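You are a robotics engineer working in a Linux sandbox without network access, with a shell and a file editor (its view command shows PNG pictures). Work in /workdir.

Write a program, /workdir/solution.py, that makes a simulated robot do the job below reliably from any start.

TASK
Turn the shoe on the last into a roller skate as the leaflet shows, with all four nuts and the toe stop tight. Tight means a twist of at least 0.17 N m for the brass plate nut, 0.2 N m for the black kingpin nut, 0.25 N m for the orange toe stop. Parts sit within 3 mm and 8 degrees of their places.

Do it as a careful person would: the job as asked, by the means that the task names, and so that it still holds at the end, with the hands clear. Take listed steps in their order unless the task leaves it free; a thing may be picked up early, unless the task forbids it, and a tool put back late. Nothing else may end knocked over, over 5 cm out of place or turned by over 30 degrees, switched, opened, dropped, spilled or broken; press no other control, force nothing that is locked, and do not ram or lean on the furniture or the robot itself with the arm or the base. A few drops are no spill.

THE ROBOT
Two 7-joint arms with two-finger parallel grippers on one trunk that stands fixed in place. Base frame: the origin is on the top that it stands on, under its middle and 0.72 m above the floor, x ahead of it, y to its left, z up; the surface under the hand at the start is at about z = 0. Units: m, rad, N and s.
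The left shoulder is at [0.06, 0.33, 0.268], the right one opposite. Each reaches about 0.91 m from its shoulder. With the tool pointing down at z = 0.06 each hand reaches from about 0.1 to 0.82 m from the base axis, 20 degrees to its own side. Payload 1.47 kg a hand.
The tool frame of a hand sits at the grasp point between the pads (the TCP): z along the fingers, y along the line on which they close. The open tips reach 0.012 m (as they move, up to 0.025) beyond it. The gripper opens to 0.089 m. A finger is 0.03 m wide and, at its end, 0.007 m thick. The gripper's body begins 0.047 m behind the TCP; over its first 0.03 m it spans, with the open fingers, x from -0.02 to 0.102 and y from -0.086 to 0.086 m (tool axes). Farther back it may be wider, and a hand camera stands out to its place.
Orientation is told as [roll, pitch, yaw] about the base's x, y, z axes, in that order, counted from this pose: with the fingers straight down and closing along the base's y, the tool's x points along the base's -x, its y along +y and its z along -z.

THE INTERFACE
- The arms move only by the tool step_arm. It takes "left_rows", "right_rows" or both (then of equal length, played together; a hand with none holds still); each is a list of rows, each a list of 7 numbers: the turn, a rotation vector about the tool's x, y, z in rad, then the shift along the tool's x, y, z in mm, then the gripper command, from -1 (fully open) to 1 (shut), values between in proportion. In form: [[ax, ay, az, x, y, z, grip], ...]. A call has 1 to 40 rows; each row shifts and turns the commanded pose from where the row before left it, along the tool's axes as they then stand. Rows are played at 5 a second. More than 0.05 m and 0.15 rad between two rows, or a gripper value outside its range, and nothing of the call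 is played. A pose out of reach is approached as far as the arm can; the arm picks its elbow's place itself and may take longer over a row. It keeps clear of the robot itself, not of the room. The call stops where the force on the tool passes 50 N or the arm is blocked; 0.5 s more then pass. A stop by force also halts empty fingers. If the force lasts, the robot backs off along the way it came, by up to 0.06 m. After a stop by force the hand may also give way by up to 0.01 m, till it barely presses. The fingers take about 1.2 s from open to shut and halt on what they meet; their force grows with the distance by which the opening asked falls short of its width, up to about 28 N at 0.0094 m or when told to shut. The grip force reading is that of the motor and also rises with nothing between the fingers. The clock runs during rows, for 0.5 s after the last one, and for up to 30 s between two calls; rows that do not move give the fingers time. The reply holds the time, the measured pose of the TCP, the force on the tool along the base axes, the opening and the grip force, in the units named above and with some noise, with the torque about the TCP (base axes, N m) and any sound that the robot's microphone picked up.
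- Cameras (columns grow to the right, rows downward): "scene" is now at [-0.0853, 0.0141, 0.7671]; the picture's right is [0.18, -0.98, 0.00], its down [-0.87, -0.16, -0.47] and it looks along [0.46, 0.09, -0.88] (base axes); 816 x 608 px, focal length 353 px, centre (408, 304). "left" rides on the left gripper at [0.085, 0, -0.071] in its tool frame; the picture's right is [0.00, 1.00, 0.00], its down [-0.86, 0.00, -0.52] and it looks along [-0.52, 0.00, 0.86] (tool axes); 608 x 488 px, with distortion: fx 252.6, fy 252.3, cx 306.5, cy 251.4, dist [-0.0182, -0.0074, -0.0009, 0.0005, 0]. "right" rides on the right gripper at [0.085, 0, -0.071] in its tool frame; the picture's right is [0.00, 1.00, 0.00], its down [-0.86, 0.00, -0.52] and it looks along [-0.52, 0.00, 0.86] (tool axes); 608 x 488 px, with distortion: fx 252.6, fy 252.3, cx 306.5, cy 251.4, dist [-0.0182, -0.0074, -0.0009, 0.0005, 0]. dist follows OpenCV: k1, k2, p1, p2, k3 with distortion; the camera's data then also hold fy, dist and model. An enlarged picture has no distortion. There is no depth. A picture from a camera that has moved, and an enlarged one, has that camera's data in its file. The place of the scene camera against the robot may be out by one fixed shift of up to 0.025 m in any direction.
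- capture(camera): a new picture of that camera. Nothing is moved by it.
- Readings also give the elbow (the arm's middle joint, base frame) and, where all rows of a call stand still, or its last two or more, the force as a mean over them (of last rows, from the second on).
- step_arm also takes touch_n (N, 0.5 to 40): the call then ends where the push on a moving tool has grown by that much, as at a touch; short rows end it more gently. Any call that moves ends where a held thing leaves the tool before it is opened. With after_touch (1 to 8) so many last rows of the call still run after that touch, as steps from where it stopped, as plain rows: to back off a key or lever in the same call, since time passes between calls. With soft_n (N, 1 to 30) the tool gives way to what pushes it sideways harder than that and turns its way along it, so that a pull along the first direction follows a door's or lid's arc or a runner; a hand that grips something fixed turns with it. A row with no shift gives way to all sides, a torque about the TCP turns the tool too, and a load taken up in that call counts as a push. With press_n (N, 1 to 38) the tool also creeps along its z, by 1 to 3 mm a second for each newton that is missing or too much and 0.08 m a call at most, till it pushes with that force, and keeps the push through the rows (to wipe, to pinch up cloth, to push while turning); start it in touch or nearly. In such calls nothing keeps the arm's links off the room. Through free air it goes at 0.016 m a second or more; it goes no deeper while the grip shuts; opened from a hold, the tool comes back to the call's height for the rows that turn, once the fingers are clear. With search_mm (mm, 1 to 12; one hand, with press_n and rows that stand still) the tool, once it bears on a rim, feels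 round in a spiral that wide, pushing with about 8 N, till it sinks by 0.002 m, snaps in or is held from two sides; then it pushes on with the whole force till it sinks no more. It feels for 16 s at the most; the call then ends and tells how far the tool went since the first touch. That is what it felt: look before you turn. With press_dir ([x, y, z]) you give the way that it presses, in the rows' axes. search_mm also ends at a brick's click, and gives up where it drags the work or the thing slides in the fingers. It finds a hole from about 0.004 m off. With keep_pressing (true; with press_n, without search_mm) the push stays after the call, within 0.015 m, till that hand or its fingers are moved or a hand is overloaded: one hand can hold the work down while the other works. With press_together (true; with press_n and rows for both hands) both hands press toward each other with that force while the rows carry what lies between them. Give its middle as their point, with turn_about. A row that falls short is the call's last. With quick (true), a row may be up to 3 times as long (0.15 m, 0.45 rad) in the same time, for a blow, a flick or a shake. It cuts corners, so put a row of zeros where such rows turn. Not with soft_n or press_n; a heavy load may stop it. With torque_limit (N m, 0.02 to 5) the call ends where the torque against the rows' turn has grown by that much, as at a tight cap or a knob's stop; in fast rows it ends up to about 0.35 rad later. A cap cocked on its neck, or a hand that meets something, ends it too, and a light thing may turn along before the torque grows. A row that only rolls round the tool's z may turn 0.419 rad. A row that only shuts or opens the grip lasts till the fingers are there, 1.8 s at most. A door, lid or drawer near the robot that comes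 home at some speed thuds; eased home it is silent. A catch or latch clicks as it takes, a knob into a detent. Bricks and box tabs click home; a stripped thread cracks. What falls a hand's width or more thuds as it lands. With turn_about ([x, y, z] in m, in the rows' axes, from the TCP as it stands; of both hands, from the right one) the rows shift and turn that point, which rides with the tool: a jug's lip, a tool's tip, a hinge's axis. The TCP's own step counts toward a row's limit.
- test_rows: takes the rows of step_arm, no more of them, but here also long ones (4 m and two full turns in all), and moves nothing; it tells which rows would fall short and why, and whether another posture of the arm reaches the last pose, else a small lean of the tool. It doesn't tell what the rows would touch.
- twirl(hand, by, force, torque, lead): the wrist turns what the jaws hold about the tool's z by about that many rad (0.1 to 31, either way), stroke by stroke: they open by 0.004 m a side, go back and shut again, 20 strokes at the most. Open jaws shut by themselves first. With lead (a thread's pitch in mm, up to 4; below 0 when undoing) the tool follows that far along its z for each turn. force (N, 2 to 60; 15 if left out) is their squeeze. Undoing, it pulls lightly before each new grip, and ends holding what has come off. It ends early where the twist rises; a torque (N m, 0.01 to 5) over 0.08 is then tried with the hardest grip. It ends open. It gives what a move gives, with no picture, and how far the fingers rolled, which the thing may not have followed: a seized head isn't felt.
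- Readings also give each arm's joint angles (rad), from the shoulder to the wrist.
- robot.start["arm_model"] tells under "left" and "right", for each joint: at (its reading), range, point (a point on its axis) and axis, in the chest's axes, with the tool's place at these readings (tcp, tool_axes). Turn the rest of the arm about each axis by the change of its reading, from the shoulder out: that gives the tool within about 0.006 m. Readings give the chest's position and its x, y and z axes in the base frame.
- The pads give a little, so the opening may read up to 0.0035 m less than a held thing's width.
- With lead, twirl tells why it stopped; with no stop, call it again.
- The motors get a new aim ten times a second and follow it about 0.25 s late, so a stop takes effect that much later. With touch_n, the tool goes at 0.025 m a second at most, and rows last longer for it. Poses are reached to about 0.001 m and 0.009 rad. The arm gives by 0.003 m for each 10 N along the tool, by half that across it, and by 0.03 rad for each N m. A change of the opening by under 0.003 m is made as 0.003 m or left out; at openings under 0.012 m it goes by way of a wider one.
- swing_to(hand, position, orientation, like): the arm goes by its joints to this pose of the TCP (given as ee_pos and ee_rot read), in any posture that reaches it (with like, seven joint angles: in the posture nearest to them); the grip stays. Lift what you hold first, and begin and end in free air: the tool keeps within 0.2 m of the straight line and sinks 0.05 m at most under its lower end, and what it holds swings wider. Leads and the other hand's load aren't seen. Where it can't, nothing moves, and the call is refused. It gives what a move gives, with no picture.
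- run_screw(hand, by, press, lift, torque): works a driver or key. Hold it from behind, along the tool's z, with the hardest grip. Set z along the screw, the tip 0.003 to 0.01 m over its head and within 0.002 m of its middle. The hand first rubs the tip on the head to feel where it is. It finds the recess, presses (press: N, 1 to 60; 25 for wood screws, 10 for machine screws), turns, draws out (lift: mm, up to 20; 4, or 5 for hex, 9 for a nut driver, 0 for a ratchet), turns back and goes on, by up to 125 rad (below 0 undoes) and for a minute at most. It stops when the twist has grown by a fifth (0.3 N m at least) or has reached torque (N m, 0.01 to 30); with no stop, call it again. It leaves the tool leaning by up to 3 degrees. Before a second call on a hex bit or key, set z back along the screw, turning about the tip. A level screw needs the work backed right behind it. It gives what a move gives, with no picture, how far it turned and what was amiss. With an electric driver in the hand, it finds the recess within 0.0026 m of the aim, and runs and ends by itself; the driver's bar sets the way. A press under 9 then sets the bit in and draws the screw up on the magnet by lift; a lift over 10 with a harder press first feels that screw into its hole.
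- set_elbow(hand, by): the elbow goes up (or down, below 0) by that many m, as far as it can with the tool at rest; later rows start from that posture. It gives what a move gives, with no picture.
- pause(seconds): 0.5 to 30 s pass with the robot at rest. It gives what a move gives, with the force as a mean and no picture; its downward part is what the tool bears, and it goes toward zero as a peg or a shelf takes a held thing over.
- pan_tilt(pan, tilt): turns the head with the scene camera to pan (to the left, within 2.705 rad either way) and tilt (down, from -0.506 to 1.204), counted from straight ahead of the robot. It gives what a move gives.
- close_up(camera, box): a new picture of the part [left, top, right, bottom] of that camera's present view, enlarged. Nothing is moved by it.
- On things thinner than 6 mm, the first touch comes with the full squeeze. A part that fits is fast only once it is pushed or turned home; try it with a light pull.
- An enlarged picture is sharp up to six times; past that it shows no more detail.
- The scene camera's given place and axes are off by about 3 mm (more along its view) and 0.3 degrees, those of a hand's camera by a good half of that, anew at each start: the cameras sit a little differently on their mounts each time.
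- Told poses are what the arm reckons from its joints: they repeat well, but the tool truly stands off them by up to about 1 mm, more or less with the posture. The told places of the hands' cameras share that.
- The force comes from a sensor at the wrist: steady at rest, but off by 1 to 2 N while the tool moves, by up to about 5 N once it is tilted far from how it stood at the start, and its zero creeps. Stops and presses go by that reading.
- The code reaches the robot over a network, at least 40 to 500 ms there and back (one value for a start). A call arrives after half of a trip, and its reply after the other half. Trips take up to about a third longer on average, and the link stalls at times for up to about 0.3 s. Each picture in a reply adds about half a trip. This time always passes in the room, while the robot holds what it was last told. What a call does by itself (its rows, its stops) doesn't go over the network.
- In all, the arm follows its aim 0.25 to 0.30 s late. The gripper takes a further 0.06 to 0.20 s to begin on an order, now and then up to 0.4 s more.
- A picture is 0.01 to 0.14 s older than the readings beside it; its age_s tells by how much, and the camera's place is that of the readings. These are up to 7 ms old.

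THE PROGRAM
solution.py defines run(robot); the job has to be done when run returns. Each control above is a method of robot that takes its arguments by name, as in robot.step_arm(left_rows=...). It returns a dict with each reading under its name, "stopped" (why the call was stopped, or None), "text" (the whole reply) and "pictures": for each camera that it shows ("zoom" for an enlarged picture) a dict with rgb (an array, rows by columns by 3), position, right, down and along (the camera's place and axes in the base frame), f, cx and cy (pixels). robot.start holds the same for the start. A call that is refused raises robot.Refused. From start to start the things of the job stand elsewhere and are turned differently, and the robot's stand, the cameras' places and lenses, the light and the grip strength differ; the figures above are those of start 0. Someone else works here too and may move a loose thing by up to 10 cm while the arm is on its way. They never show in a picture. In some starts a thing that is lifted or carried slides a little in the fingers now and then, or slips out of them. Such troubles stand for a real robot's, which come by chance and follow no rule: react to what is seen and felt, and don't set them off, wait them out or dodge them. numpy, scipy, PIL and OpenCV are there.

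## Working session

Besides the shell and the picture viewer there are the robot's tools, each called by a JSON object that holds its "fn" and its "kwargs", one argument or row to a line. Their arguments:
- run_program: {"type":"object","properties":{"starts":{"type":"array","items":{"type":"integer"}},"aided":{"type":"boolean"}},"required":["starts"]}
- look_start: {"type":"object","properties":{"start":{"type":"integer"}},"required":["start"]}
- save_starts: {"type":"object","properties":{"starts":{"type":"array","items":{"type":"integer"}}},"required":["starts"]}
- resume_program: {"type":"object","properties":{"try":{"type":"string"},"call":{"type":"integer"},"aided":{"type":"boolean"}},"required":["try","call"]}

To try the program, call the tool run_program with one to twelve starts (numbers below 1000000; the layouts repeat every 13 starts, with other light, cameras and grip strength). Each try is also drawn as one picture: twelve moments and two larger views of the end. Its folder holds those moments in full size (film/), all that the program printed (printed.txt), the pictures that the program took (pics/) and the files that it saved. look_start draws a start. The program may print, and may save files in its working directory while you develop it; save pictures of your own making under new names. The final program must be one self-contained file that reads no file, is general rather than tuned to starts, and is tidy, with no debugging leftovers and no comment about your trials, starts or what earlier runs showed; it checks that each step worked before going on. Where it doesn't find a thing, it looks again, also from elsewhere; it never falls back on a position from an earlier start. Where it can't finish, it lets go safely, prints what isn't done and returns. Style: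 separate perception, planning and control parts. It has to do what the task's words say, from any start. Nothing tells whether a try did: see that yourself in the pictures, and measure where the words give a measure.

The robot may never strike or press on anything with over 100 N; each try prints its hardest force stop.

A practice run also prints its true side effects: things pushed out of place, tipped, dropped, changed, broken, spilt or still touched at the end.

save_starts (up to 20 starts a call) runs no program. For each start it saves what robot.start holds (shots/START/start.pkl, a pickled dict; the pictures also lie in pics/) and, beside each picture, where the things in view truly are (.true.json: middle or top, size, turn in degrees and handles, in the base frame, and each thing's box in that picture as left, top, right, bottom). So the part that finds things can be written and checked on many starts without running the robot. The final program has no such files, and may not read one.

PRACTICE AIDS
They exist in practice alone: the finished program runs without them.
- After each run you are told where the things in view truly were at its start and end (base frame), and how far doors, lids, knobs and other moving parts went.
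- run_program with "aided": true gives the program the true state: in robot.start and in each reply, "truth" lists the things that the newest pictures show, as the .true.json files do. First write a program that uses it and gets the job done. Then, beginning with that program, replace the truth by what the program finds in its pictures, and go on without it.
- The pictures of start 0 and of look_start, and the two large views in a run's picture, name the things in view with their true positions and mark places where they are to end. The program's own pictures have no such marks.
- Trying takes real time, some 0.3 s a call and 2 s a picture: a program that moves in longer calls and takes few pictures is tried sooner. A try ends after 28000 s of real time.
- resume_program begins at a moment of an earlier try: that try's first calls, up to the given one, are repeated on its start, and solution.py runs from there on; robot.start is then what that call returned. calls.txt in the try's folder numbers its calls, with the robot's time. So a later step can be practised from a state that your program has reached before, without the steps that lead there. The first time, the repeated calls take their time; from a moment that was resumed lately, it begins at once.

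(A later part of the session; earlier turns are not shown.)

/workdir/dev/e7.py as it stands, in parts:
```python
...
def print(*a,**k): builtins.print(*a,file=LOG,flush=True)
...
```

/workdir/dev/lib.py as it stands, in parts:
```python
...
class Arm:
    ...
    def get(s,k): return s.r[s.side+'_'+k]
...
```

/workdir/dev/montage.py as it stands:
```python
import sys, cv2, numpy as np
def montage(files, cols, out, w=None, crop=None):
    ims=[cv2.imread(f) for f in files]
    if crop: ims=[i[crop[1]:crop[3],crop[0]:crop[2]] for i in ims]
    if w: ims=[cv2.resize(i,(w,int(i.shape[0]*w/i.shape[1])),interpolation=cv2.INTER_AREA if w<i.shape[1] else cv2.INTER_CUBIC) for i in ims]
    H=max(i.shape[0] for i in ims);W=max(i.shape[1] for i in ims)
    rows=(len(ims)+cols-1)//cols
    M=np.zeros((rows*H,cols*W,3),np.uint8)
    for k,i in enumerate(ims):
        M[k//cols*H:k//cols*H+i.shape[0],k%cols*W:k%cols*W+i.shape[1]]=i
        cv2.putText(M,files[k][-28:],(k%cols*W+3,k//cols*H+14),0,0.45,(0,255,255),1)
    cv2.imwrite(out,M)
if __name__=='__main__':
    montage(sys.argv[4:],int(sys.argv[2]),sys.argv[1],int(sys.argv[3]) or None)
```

```bash
cd /workdir; python3 dev/montage.py dev/m1.png 3 0 runs/010_start1/pics/0{03,04,05,06,07,08}_*.png runs/010_start8/pics/0{03,06,11}_*.png; python3 - <<'E'
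import json,glob
for L in range(13):
    th={}
    for f in glob.glob(f'shots/{L}/pics/*.true.json'):
        for t in json.load(open(f))['things']:
            th[(t['name'],tuple(t['centre']))]=t
    print(L,'; '.join(f"{t['name'].split()[0][:3]}{'' if t['name'].split()[0]!='skate' else t['name'].split()[1][:2]} {t['centre'][0]*1000:.0f},{t['centre'][1]*1000:.0f}"+(f" z{t['centre'][2]*1000:.0f} t{t['tilt']} y{t['yaw']:.0f}" if t['tilt'] else '') for k,t in sorted(th.items()) if t['name'] not in('cushion retainer','skate shoe','blue skate plate')))
E
```

```text
0 bla 280,228; bla 285,313; bra 175,220; bra 221,366; gre 454,-178; ora 240,-265; red 220,477 z12 t41 y-29; red 346,457; skatr 369,-180 z35 t23 y179; skatr 438,-351 z33 t21 y-87; whi 347,223; whi 360,132
1 bla 180,238; bla 474,238 z13 t41 y90; bra 360,180; bra 364,297; gre 455,-201; ora 388,-340; red 332,435; red 477,360 z11 t31 y82; skatr 201,-200 z35 t23 y10; skatr 269,-357 z38 t6 y-65; whi 181,292; whi 474,14 z12 t44 y-125
2 bla 385,230; bla 442,349; bra 364,484 z10 t90 y179; bra 431,406; gre 184,-127; ora 420,-362; red 203,292; red 240,396; skatr 272,-181; skatr 298,-359 z34 t38 y91; whi 332,369; whi 459,281
3 bla 176,311; bla 402,372; bra 360,347; bra 463,-33; gre 211,-216; ora 296,-156; red 231,384; red 464,175; skatr 222,-313 z35 t23 y174; skatr 314,-264 z35 t23 y11; whi 415,449; whi 434,226
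4 bla 373,401; bla 396,468; bra 183,322; bra 228,307; gre 303,-241; ora 442,-287; red 364,195; red 463,160; skatr 205,-180 z35 t23 y139; skatr 335,-381 z31 t38 y117; whi 213,251; whi 331,300
5 bla 264,319; bla 431,228; bra 426,456; bra 477,75 z11 t37 y-99; gre 378,-154; ora 215,-321; red 235,478 z12 t38 y-112; red 484,393 z11 t90 y85; skatr 258,-171 z35 t23 y-45; skatr 356,-399 z25 t23 y92; whi 175,102; whi 371,258
6 bla 196,361; bla 200,460; bra 384,292; bra 428,391; gre 452,-336; ora 388,-346; red 367,153; red 385,422; skatr 257,-403 z27 t33 y106; skatr 272,-181; whi 294,236; whi 458,289
7 bla 315,266; bla 458,413; bra 172,195; bra 456,180; gre 308,-141; ora 381,-236; red 241,434; red 407,468; skatr 230,-335 z36 t15 y-93; skatr 400,-377 z32 t49 y112; whi 198,277; whi 403,270
8 bla 177,261; bla 478,209 z12 t90 y-90; bra 176,154; bra 451,386; gre 279,-269; ora 241,-436 z16 t180 y135; red 173,-43; red 248,397; skatr 327,-143 z35 t23 y-105; skatr 379,-320 z35 t23 y-27; whi 222,468; whi 262,304
9 bla 211,421; bla 216,302; bra 304,232; bra 477,141 z11 t36 y-169; gre 241,-321; ora 347,-161; red 284,305; red 337,432; skatr 207,-207 z35 t23 y-133; skatr 316,-332 z35 t23 y1; whi 182,231; whi 461,310
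10 bla 387,283; bla 404,463; bra 462,369; bra 463,238; gre 305,-179; ora 372,-122; red 390,398; red 440,305; skatr 193,-179 z35 t23 y-9; skatr 389,-288 z35 t23 y-93; whi 201,432; whi 221,358
11 bla 284,188; bla 353,238; bra 195,204; bra 205,246; gre 452,-367; ora 381,-419; red 196,307; red 456,272; skatr 217,-189 z35 t23 y-88; skatr 284,-284 z35 t23 y-75; whi 275,438 z11 t90 y0; whi 341,192
12 bla 199,236; bla 350,414; bra 220,443; bra 371,315; gre 465,-89; ora 461,-261; red 253,248; red 360,29; skatr 222,-208 z35 t23 y-125; skatr 415,-396 z25 t26 y90; whi 197,323; whi 464,433[ WARN:0@0.109] global loadsave.cpp:275 findDecoder imread_('runs/010_start8/pics/011_*.png'): can't open/read file: check file path/integrity
Traceback (most recent call last):
  File "/workdir/dev/montage.py", line 14, in <module>
    montage(sys.argv[4:],int(sys.argv[2]),sys.argv[1],int(sys.argv[3]) or None)
    ~~~~~~~^^^^^^^^^^^^^^^^^^^^^^^^^^^^^^^^^^^^^^^^^^^^^^^^^^^^^^^^^^^^^^^^^^^^
  File "/workdir/dev/montage.py", line 6, in montage
    H=max(i.shape[0] for i in ims);W=max(i.shape[1] for i in ims)
  File "/workdir/dev/montage.py", line 6, in <genexpr>
    H=max(i.shape[0] for i in ims);W=max(i.shape[1] for i in ims)
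          ^^^^^^^
AttributeError: 'NoneType' object has no attribute 'shape'
```

View /workdir/dev/m1.png

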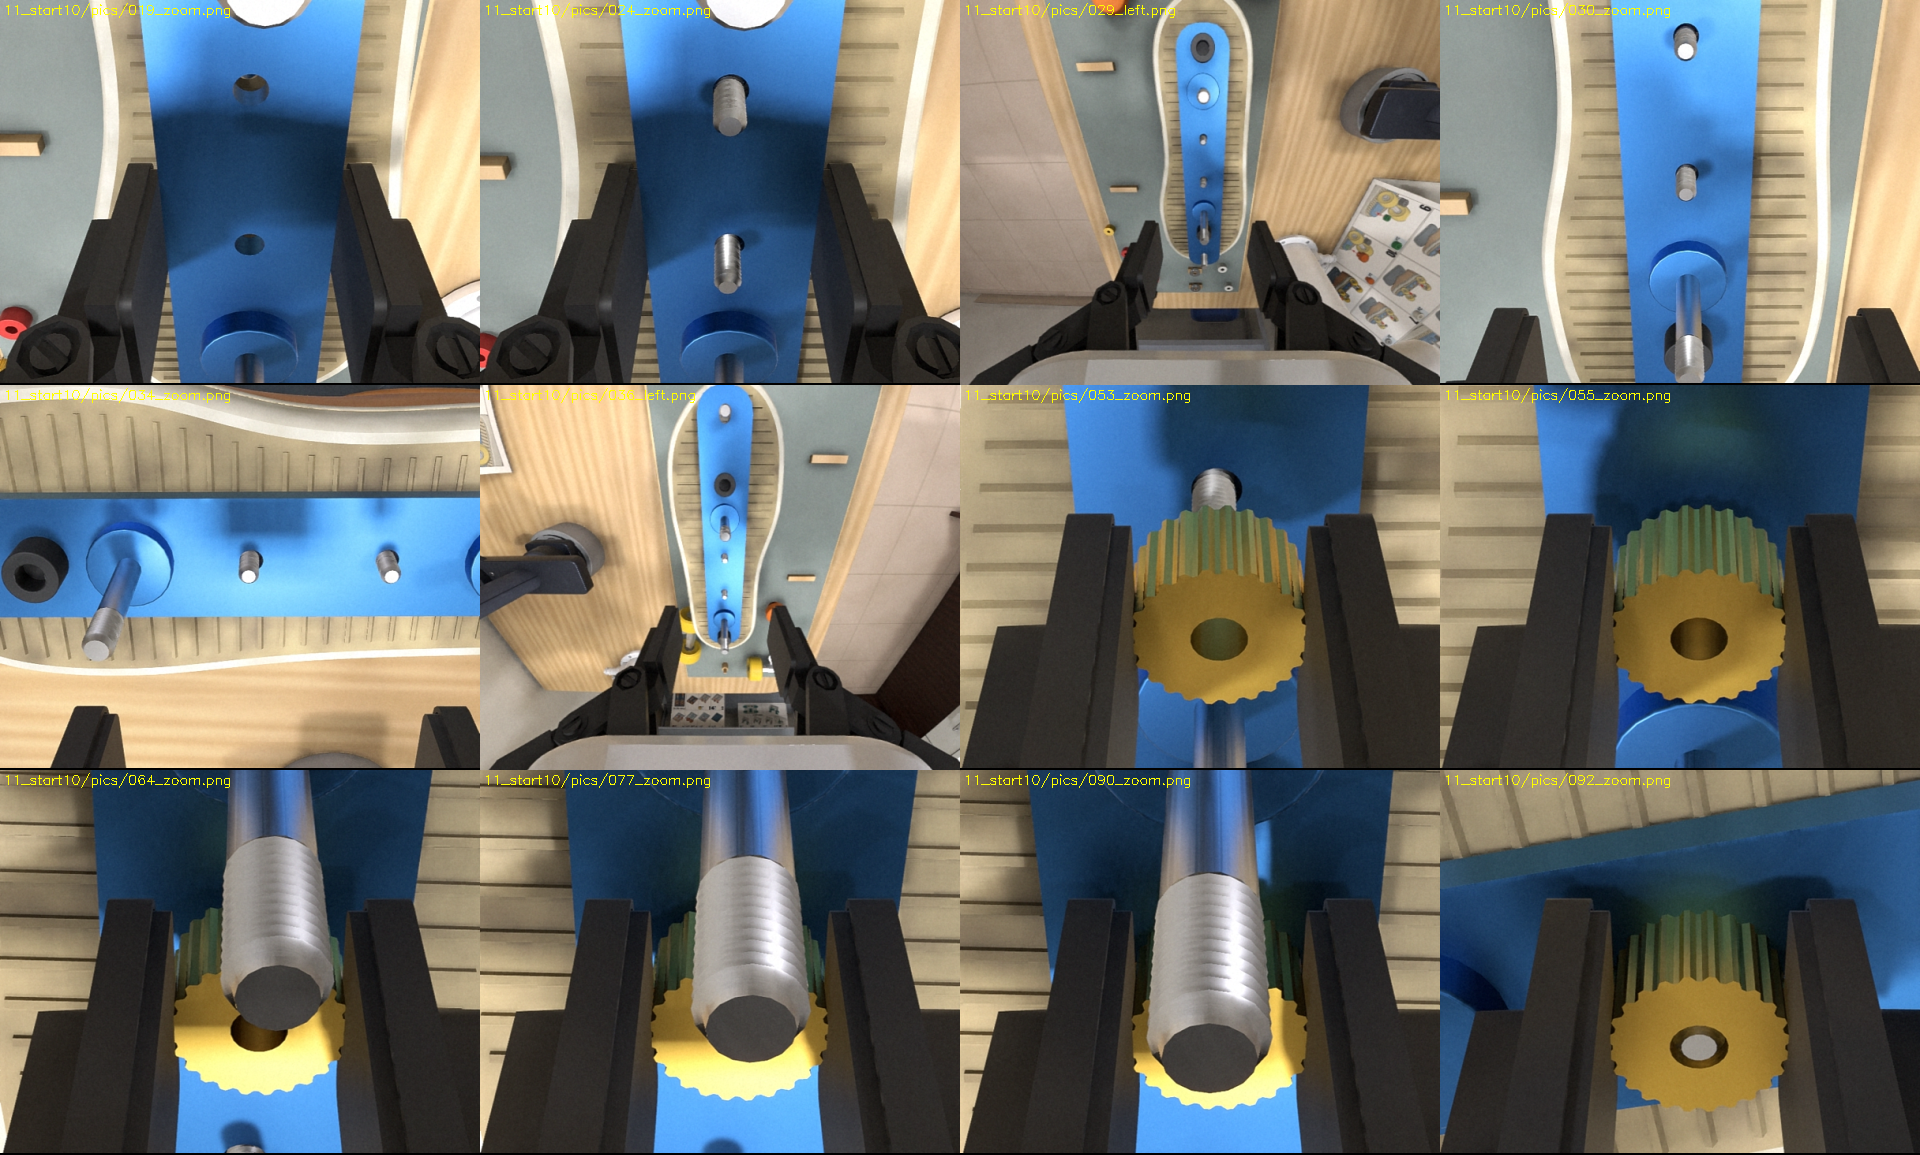

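```bash
cd /workdir; python3 dev/montage.py dev/m1.png 3 0 runs/010_start1/pics/0{03,04,05,06,07,08}_*.png runs/010_start8/pics/0*[1-9]_left.png runs/010_start8/pics/0*[1-9]_right.png
```

```text
(no output)
```

View /workdir/dev/m1.png

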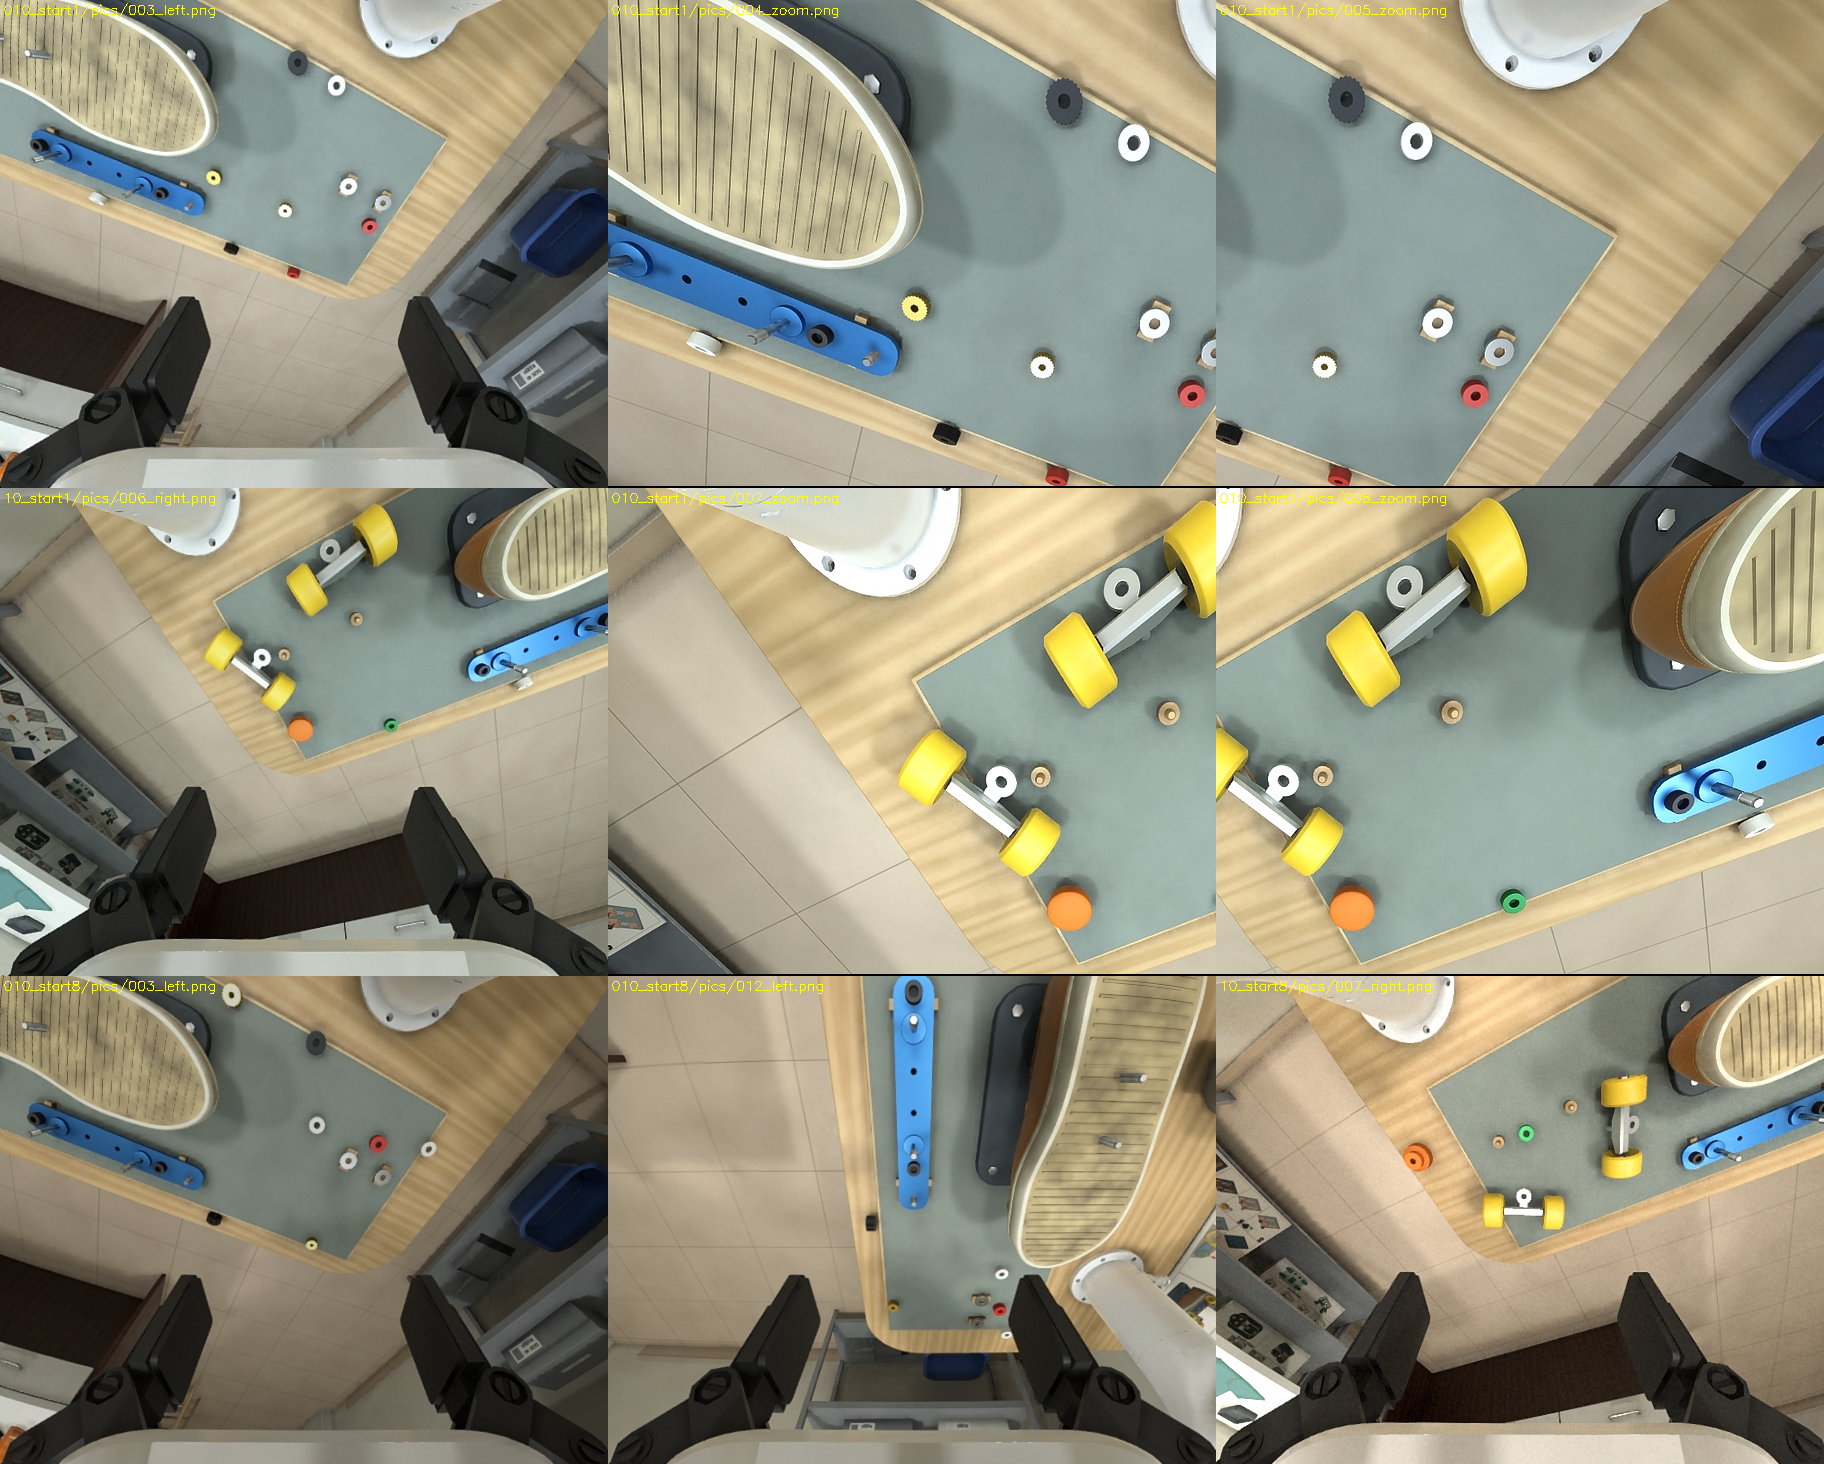

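```bash
cd /workdir; ls runs/007_start2/pics runs/006_start2/pics | grep png | tr '\n' ' '; python3 - <<'E'
import pickle,numpy as np
np.set_printoptions(precision=4,suppress=True)
s=pickle.load(open('shots/0/start.pkl','rb'))
print(s.keys())
for side in ('left','right'):
    m=s['arm_model'][side]
    for k,v in m.items(): print(side,k,np.array(v).tolist())
print({k:(v if k!='rgb' else v.shape) for k,v in s['pictures']['left'].items()})
E
python3 dev/montage.py dev/m1.png 4 480 $(ls runs/007_start2/pics/*.png | tail -n +4 | head -16)
```

```text
000_left.png 000_right.png 000_scene.png 005_zoom.png 010_zoom.png 015_zoom.png 020_zoom.png 025_zoom.png 032_zoom.png 036_zoom.png 041_zoom.png 046_zoom.png 051_zoom.png 056_zoom.png 058_scene.png 000_left.png 000_right.png 000_scene.png 005_zoom.png 007_zoom.png 009_zoom.png 012_zoom.png 014_zoom.png 015_left.png 046_right.png 050_zoom.png 052_zoom.png 054_zoom.png 057_zoom.png 059_zoom.png dict_keys(['stopped', 'text', 't', 'left_ee_pos', 'left_ee_rot', 'left_ft_force', 'left_wrist_torque', 'left_grip_width', 'left_grasp_force', 'left_joint angles', 'left_elbow', 'right_ee_pos', 'right_ee_rot', 'right_ft_force', 'right_wrist_torque', 'right_grip_width', 'right_grasp_force', 'right_joint angles', 'right_elbow', 'chest position', 'chest axes', 'head pan, tilt', 'pictures', 'arm_model'])
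left at [0.93829, -0.33772, -0.27716, 1.82387, -0.09058, 1.64235, -2.47226]
left range [[-3.05433, 3.05433], [-2.02458, 2.05949], [-3.05433, 3.05433], [-0.05236, 3.15905], [-3.05433, 3.05433], [-1.65806, 3.10669], [-3.05433, 3.05433]]
left point [[0.06, 0.33, 0.0], [0.06, 0.33, 0.0], [0.0026, 0.4083, 0.2765], [0.0424, 0.3784, 0.2932], [0.3102, 0.1754, 0.395], [0.3102, 0.1754, 0.395], [0.3699, 0.1281, 0.2981]]
left axis [[0.0, 0.0, -1.0], [0.8066, 0.5911, 0.0], [0.1959, -0.2673, -0.9435], [0.6231, 0.7768, -0.0907], [-0.7821, 0.6189, -0.0724], [0.6206, 0.7841, -0.0005], [-0.0004, 0.001, 1.0]]
left slides [False, False, False, False, False, False, False]
left tcp [0.3699, 0.128, 0.1483]
left tool_axes [[-1.0, 0.0002, -0.0004], [0.0002, 1.0, -0.001], [0.0004, -0.001, -1.0]]
right at [0.98803, -0.39846, -0.32655, 2.00678, -0.12636, 1.51634, -2.45201]
right range [[-3.05433, 3.05433], [-2.02458, 2.05949], [-3.05433, 3.05433], [-0.05236, 3.15905], [-3.05433, 3.05433], [-1.65806, 3.10669], [-3.05433, 3.05433]]
right point [[0.06, -0.33, 0.0], [0.06, -0.33, 0.0], [-0.0026, -0.4249, 0.2701], [0.0367, -0.3959, 0.2894], [0.3094, -0.1823, 0.347], [0.3094, -0.1823, 0.347], [0.3679, -0.134, 0.2499]]
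right axis [[0.0, 0.0, 1.0], [-0.8349, 0.5504, 0.0], [-0.2136, -0.324, 0.9216], [-0.6281, 0.7681, 0.1245], [0.7685, 0.6374, -0.056], [-0.6385, 0.7696, -0.0013], [-0.0003, -0.002, -1.0]]
right slides [False, False, False, False, False, False, False]
right tcp [0.3678, -0.1343, 0.1001]
right tool_axes [[-1.0, -0.0029, 0.0003], [-0.0029, 1.0, -0.002], [-0.0003, -0.002, -1.0]]
{'position': array([0.2857, 0.1283, 0.4856]), 'right': array([-0.    ,  1.    , -0.0028]), 'down': array([0.8547, 0.0015, 0.5191]), 'along': array([ 0.5191, -0.0023, -0.8547]), 'f': 252.6, 'cx': 306.5, 'cy': 251.4, 'fy': 252.3, 'dist': array([-0.0182, -0.0074, -0.0009,  0.0005,  0.    ]), 'model': 'radial', 'age_s': 0.046, 'rgb': (488, 608, 3)}
```

View /workdir/dev/m1.png

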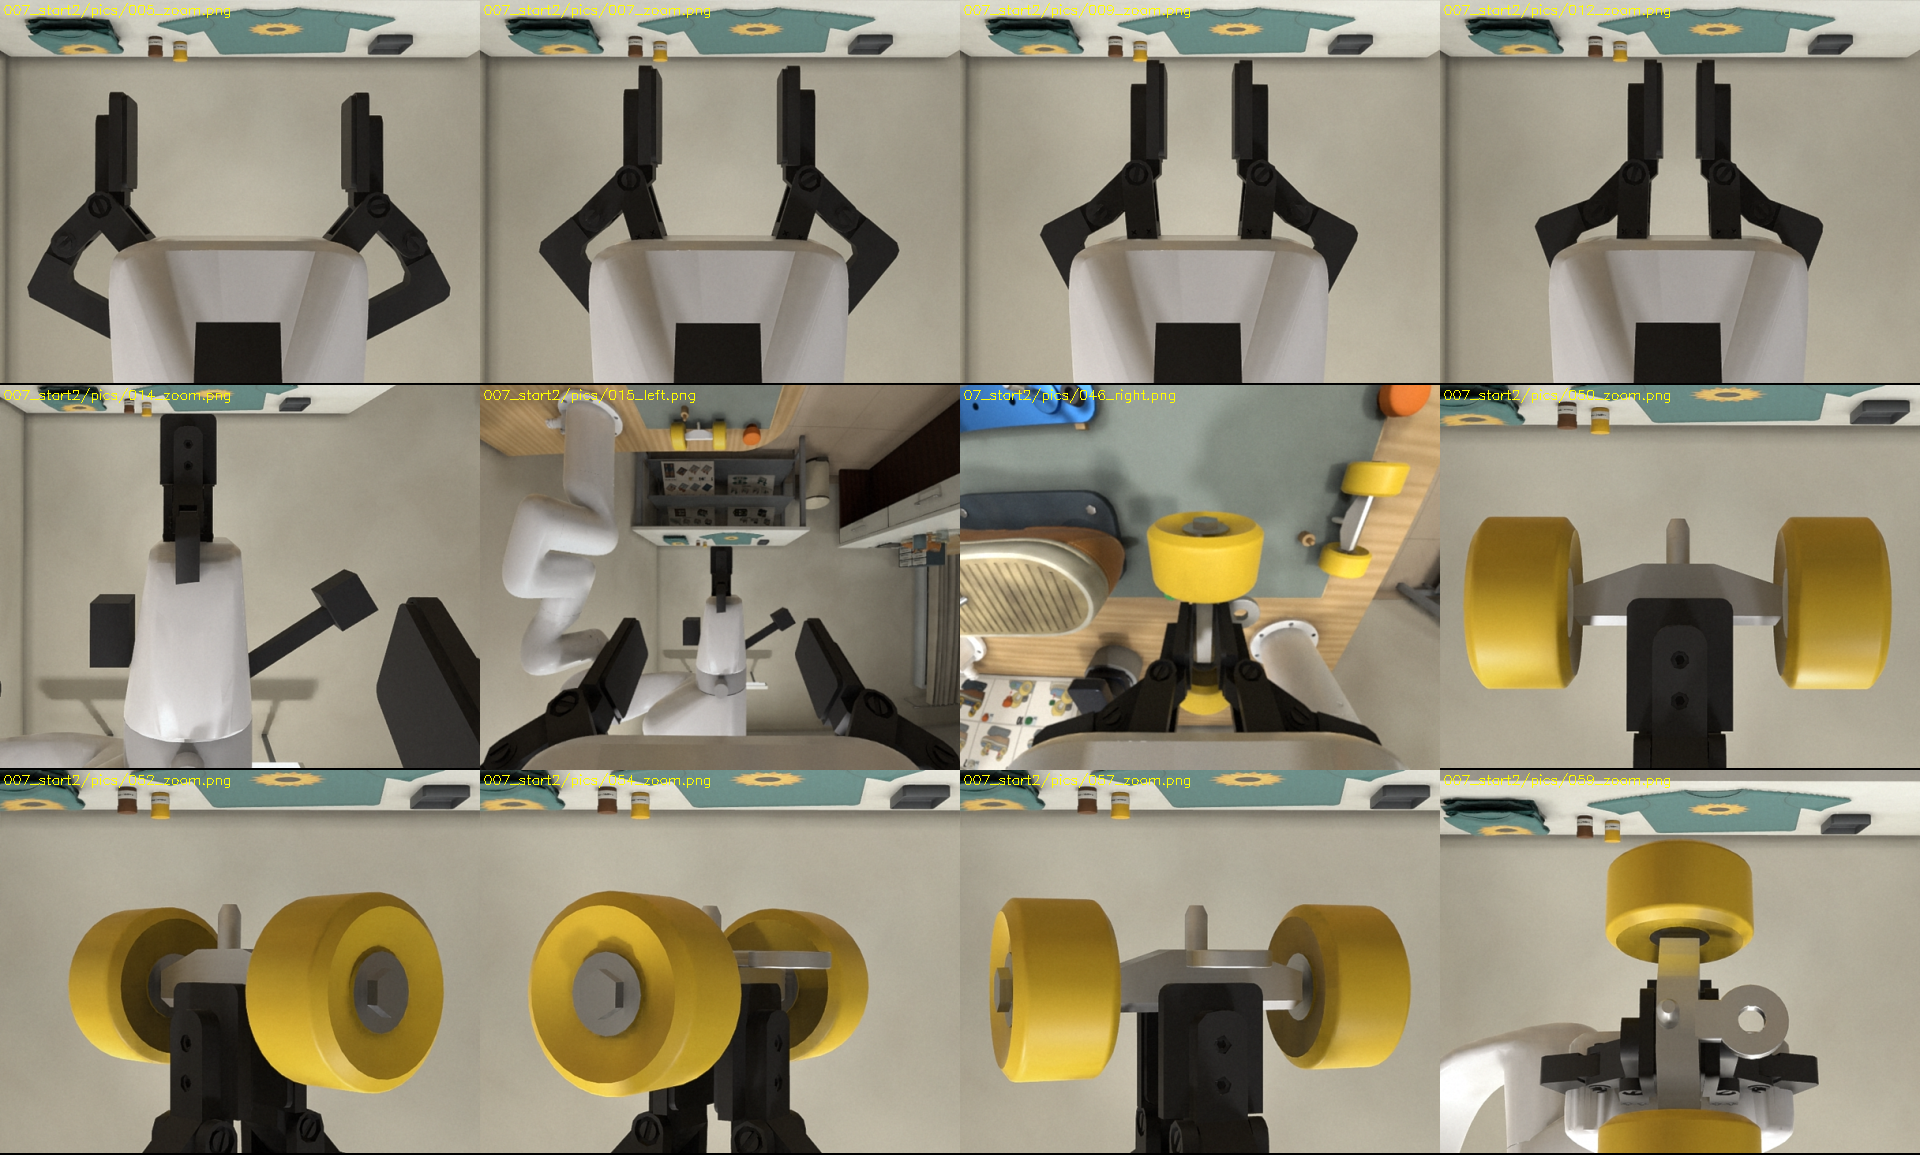

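```bash
cd /workdir; cat dev/tri.py; cat runs/007_start2/printed.txt | head -30 | cut -c1-260; cat runs/007_start2/pics/014_zoom.json; cat runs/007_start2/pics/015_left.json; sed -n '/def run/,$p' runs/007_start2/solution.py
```

```text
import json,numpy as np
np.set_printoptions(precision=1,suppress=True,linewidth=150)
def cam(f): return json.load(open(f))
def ray(s,u,v): d=np.array(s['along'])+np.array(s['right'])*(u-s['cx'])/s['f']+np.array(s['down'])*(v-s['cy'])/s['f']; return d/np.linalg.norm(d)
def hit(s,u,v,z,ax=2): d=ray(s,u,v); return (np.array(s['position'])+d*(z-s['position'][ax])/d[ax])*1000
def tri(*obs):
    A=np.zeros((3,3));b=np.zeros(3)
    for s,u,v in obs:
        d=ray(s,u,v);M=np.eye(3)-np.outer(d,d);A+=M;b+=M@s['position']
    return np.linalg.solve(A,b)*1000
swing [ 0.35 -0.2   0.35] [ 0.42 -0.54 -0.    2.19  0.    1.49 -1.15] 0.0 dt 2.5
 t 2.5 p [0.3497, -0.1998, 0.3497] r [0.0, -0.003, -1.574] F [-0.1, -0.2, 0.0] T [0.03, -0.01, -0.01] w 0.0887 0.0 j [0.422, -0.539, 0.002, 2.189, -0.002, 1.492, -1.143] None
swing [ 0.35  -0.005  0.416] [ 1.52 -0.81 -0.72  2.43  0.31  0.6   2.15] 0.0 dt 8.5
 t 8.5 p [0.3497, -0.0047, 0.416] r [0.0, -1.023, -1.569] F [0.2, 0.4, 1.2] T [0.14, 0.0, -0.03] w 0.0887 0.0 j [1.529, -0.812, -0.723, 2.429, 0.297, 0.597, 2.159] None
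w t 9.3 p [0.3497, -0.2, 0.3502] r [-0.002, -0.005, -1.572] F [-0.1, -0.2, 0.4] T [0.04, -0.02, 0.0] w 0.0887 0.1 j [0.422, -0.538, 0.002, 2.187, -0.002, 1.496, -1.145] None
w t 11.0 p [0.3497, -0.1997, 0.3502] r [-0.002, -0.002, -1.572] F [0.3, -0.3, 0.0] T [0.05, 0.05, 0.01] w 0.05 0.0 j [0.422, -0.539, 0.0, 2.187, 0.0, 1.494, -1.147] None
w t 12.5 p [0.3497, -0.1998, 0.3501] r [-0.002, -0.002, -1.572] F [0.2, -0.2, 0.1] T [0.04, 0.03, 0.0] w 0.0281 0.0 j [0.422, -0.539, 0.0, 2.187, 0.0, 1.494, -1.147] None
w t 13.9 p [0.3497, -0.1998, 0.35] r [-0.002, -0.002, -1.572] F [0.3, -0.3, 0.0] T [0.06, 0.03, 0.0] w 0.014 0.0 j [0.422, -0.539, 0.0, 2.189, 0.0, 1.494, -1.147] None
swing [ 0.35 -0.2   0.35] [ 0.42 -0.54 -0.    2.19  0.    1.49  0.42] 0.0 dt 2.8
 t 16.7 p [0.3497, -0.2, 0.3497] r [0.0, -0.002, -3.14] F [0.3, 0.1, 0.1] T [-0.01, 0.04, -0.01] w 0.014 0.1 j [0.407, -0.539, 0.01, 2.189, 0.005, 1.494, 0.415] None
swing [ 0.37 -0.24  0.2 ] [ 0.28 -0.48  0.    2.58 -0.    1.04  0.28] 0.0 dt 1.8
 t 18.5 p [0.3704, -0.2402, 0.2003] r [0.0, -0.006, -3.14] F [-0.1, -0.2, 0.2] T [0.02, -0.02, 0.0] w 0.014 0.1 j [0.274, -0.473, 0.005, 2.571, 0.003, 1.047, 0.276] None
touch t 24.6 p [0.3703, -0.2407, 0.0345] r [0.002, -0.004, -3.138] F [-0.3, -0.3, 0.4] T [0.03, 0.0, 0.0] w 0.0 21.8 j [0.264, -0.051, 0.017, 2.775, 0.002, 0.421, 0.278] stopped in row 7 (right hand): the force on the tool changed by as much as was asked; the 
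t: 24.6
left_ee_pos: [0.3499, -0.0045, 0.4158]
left_ee_rot: [0.0, -1.023, -1.569]
left_ft_force: [0.
touch t 29.7 p [0.3693, -0.2403, 0.0354] r [0.0, -0.002, -3.138] F [-0.4, -0.1, 0.8] T [0.02, -0.01, -0.01] w 0.022 0.0 j [0.264, -0.056, 0.019, 2.777, 0.002, 0.422, 0.278] stopped in row 7 (right hand): the force on the tool changed by as much as was asked; t

touch t 34.8 p [0.3703, -0.2401, 0.0345] r [0.0, -0.002, -3.138] F [-0.1, -0.1, 0.5] T [0.02, -0.01, 0.0] w 0.04 0.1 j [0.262, -0.049, 0.021, 2.775, 0.002, 0.417, 0.278] stopped in row 8 (right hand): the force on the tool changed by as much as was asked; the 

touch t 40.5 p [0.3704, -0.2403, 0.0312] r [0.0, 0.0, -3.138] F [0.3, -0.2, 0.5] T [0.04, 0.02, 0.0] w 0.0599 0.0 j [0.26, -0.037, 0.023, 2.775, 0.002, 0.403, 0.278] stopped in row 10 (right hand): the force on the tool changed by as much as was asked; the com

swing [ 0.272 -0.176  0.2  ] [ 0.63 -0.73 -0.    2.74  0.    1.14  0.63] 0.0 dt 1.6
 t 44.6 p [0.2717, -0.1759, 0.2009] r [0.0, 0.003, -3.138] F [-0.1, 0.2, 0.2] T [-0.02, -0.01, 0.0] w 0.0301 0.0 j [0.607, -0.738, 0.023, 2.74, 0.014, 1.136, 0.614] None
 t 47.7 p [0.2727, -0.1759, 0.0608] r [0.0, -0.002, 3.136] F [0.1, 0.0, 0.0] T [0.0, 0.0, 0.0] w 0.0301 0.1 j [0.592, -0.372, 0.042, 2.965, 0.031, 0.548, 0.609] None
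held t 49.2 p [0.2726, -0.176, 0.0608] r [0.001, -0.002, 3.142] F [-0.4, -0.1, 0.1] T [0.05, -0.02, 0.0] w 0.0144 28.1 j [0.593, -0.372, 0.04, 2.967, 0.031, 0.548, 0.606] None
 t 50.9 p [0.2708, -0.1757, 0.1997] r [0.001, -0.004, 3.142] F [0.1, 0.2, -2.4] T [-0.03, 0.0, -0.01] w 0.014 28.1 j [0.602, -0.735, 0.026, 2.74, 0.021, 1.138, 0.613] None
swing [ 0.35  -0.005  0.356] [ 1.58 -0.83 -0.82  2.56  0.32  0.46  2.05] 0.0 dt 43.6
 t 52.1 p [0.3495, -0.0046, 0.3552] r [0.0, -1.023, -1.57] F [0.3, 0.5, 0.8] T [0.08, 0.02, -0.05] w 0.0887 0.1 j [1.599, -0.85, -0.841, 2.567, 0.26, 0.454, 2.091] None
{"position": [0.3506, 0.0998, 0.3786], "right": [1.0, 0.0046, -0.0008], "down": [0.0008, -0.004, 1.0], "along": [0.0046, -1.0, -0.004], "f": 641.8, "cx": 240.5, "cy": 156.9, "age_s": 0.095}{"position": [0.3506, 0.0998, 0.3786], "right": [1.0, 0.0046, -0.0008], "down": [0.0008, -0.004, 1.0], "along": [0.0046, -1.0, -0.004], "f": 252.6, "cx": 306.5, "cy": 251.4, "fy": 252.3, "dist": [-0.0182, -0.0074, -0.0009, 0.0005, 0], "model": "radial", "age_s": 0.075}def run(robot):
    L=Arm(robot,'left'); Rr=Arm(robot,'right')
    rad=np.radians
    swing(Rr,[0.35,-0.2,0.35],down(rad(-90)))
    X=[0.35,-0.2,0.38]
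    swing(L,*L.look(X,0.3,rad(270),rad(0)))
    for w in (0.089,0.05,0.028,0.014):
        Rr.grip(w); Rr.show('w'); L.zoom(X,0.1)
    swing(Rr,[0.35,-0.2,0.35],down(rad(-180)))
    L.zoom([0.38,-0.2,0.42],0.14)
    robot.capture(camera='left')
    # tip reach
    swing(Rr,[0.37,-0.24,0.2],down(rad(-180)))
    Rr.go([0.37,-0.24,0.05])
    for w in (0.0,0.022,0.04,0.06):
        Rr.grip(w); Rr.go([0.37,-0.24,0.04]); Rr.go([0.37,-0.24,0.02],step=0.001,touch_n=2); Rr.show('touch'); print(Rr.r['text'][:100] if w==0 else ''); Rr.go([0.37,-0.24,0.05])
    Rr.grip(0.03)
    swing(Rr,[0.272,-0.176,0.2],down(rad(-180)))
    Rr.go([0.272,-0.176,0.08],down(rad(-180))); Rr.go([0.272,-0.176,0.0605],down(rad(-180)),step=0.005); Rr.show()
    Rr.grip(0); Rr.show('held')
    Rr.go([0.272,-0.176,0.2]); Rr.show()
    robot.capture(camera='right')
    X=[0.35,-0.2,0.32]
    swing(L,*L.look(X,0.3,rad(270),rad(0)))
    for yaw in (-180,-130,-60,-20):
        swing(Rr,[0.35,-0.2,0.35],down(rad(yaw)))
        L.zoom(X,0.075)
    swing(Rr,[0.35,-0.2,0.35],down(rad(-90),roll=0,pitch=rad(70)))
    L.zoom(X,0.09)
```

```bash
cd /workdir; cat > dev/grid.py <<'E'
import cv2,json,numpy as np
def project(s,X):
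    d=np.array(X,float)-s['position']; z=d@s['along']; x=d@s['right']/z; y=d@s['down']/z
    if s.get('dist') is not None:
        k1,k2,p1,p2,k3=s['dist']; r=x*x+y*y; g=1+k1*r+k2*r*r
        x,y=x*g+2*p1*x*y+p2*(r+2*x*x),y*g+p1*(r+2*y*y)+2*p2*x*y
    return np.stack([s['cx']+s['f']*x,s['cy']+s.get('fy',s['f'])*y],-1)
def plane(f,o,ex,ey,xr,yr,sc,step=10):
    s=json.load(open(f+'.json')); im=cv2.imread(f+'.png')
    xs=np.arange(xr[0],xr[1],1/sc); ys=np.arange(yr[0],yr[1],1/sc)
    X=(np.array(o)+xs[None,:,None]*np.array(ex)+ys[:,None,None]*np.array(ey))/1000
    uv=project(s,X).astype(np.float32)
    out=cv2.remap(im,uv[...,0],uv[...,1],cv2.INTER_CUBIC)
    out=(255*(out/255.)**0.6).astype(np.uint8)
    for x in range(int(np.ceil(xr[0]/step)*step),xr[1],step):
        u=int((x-xr[0])*sc); ov=out.copy(); cv2.line(ov,(u,0),(u,len(ys)),(0,0,255) if x%(5*step)==0 else (255,255,0)); out=cv2.addWeighted(out,.7,ov,.3,0)
        if x%(2*step)==0: cv2.putText(out,str(x),(u-10,12),0,.4,(0,0,255))
    for y in range(int(np.ceil(yr[0]/step)*step),yr[1],step):
        v=int((y-yr[0])*sc); ov=out.copy(); cv2.line(ov,(0,v),(len(xs),v),(0,0,255) if y%(5*step)==0 else (255,255,0)); out=cv2.addWeighted(out,.7,ov,.3,0)
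        if y%(2*step)==0: cv2.putText(out,str(y),(0,v+4),0,.4,(0,0,255))
    return out
E
python3 - <<'E'
import sys; sys.path.insert(0,'dev')
from grid import *
a=plane('runs/007_start2/pics/014_zoom',[350,-200,350],[1,0,0],[0,0,1],(-80,120),(-30,190),3.5)
b=plane('runs/007_start2/pics/009_zoom',[349.7,-199.8,350],[1,0,0],[0,0,1],(-100,100),(-30,190),3.5)
c=plane('runs/007_start2/pics/015_left',[350,-200,350],[1,0,0],[0,0,1],(-100,100),(-30,410),1.75,20)
cv2.imwrite('dev/m1.png',np.hstack([a,b,c]))
E
```

```text
(no output)
```

View /workdir/dev/m1.png

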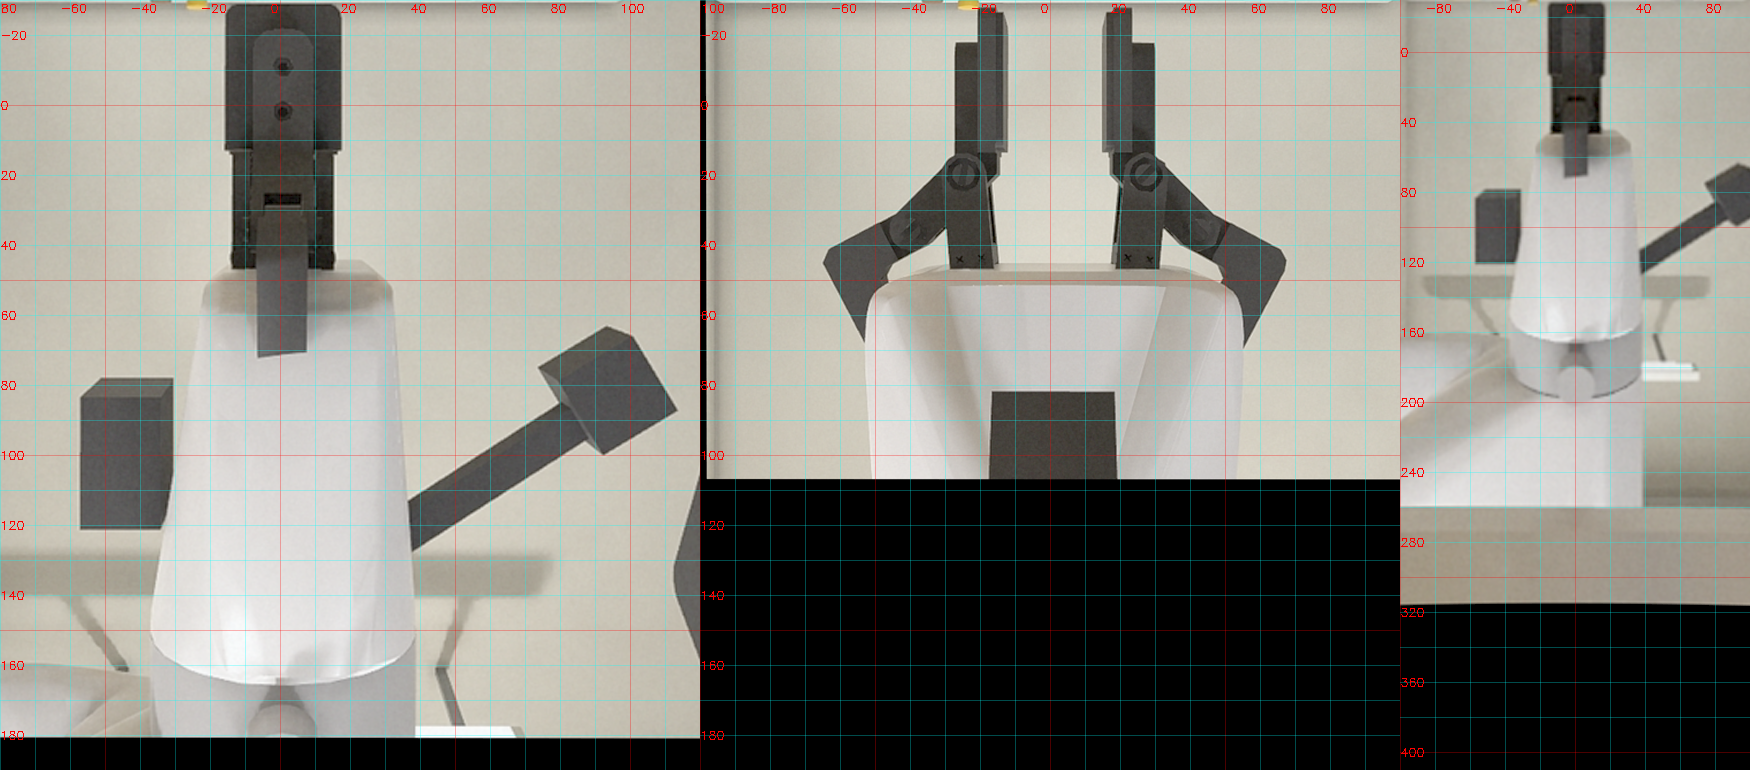

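```bash
cd /workdir; python3 dev/montage.py dev/m1.png 4 480 shots/{0,1,2,3,5,7,9,11,12,14,1000,1001}/pics/000_scene.png
```

```text
(no output)
```

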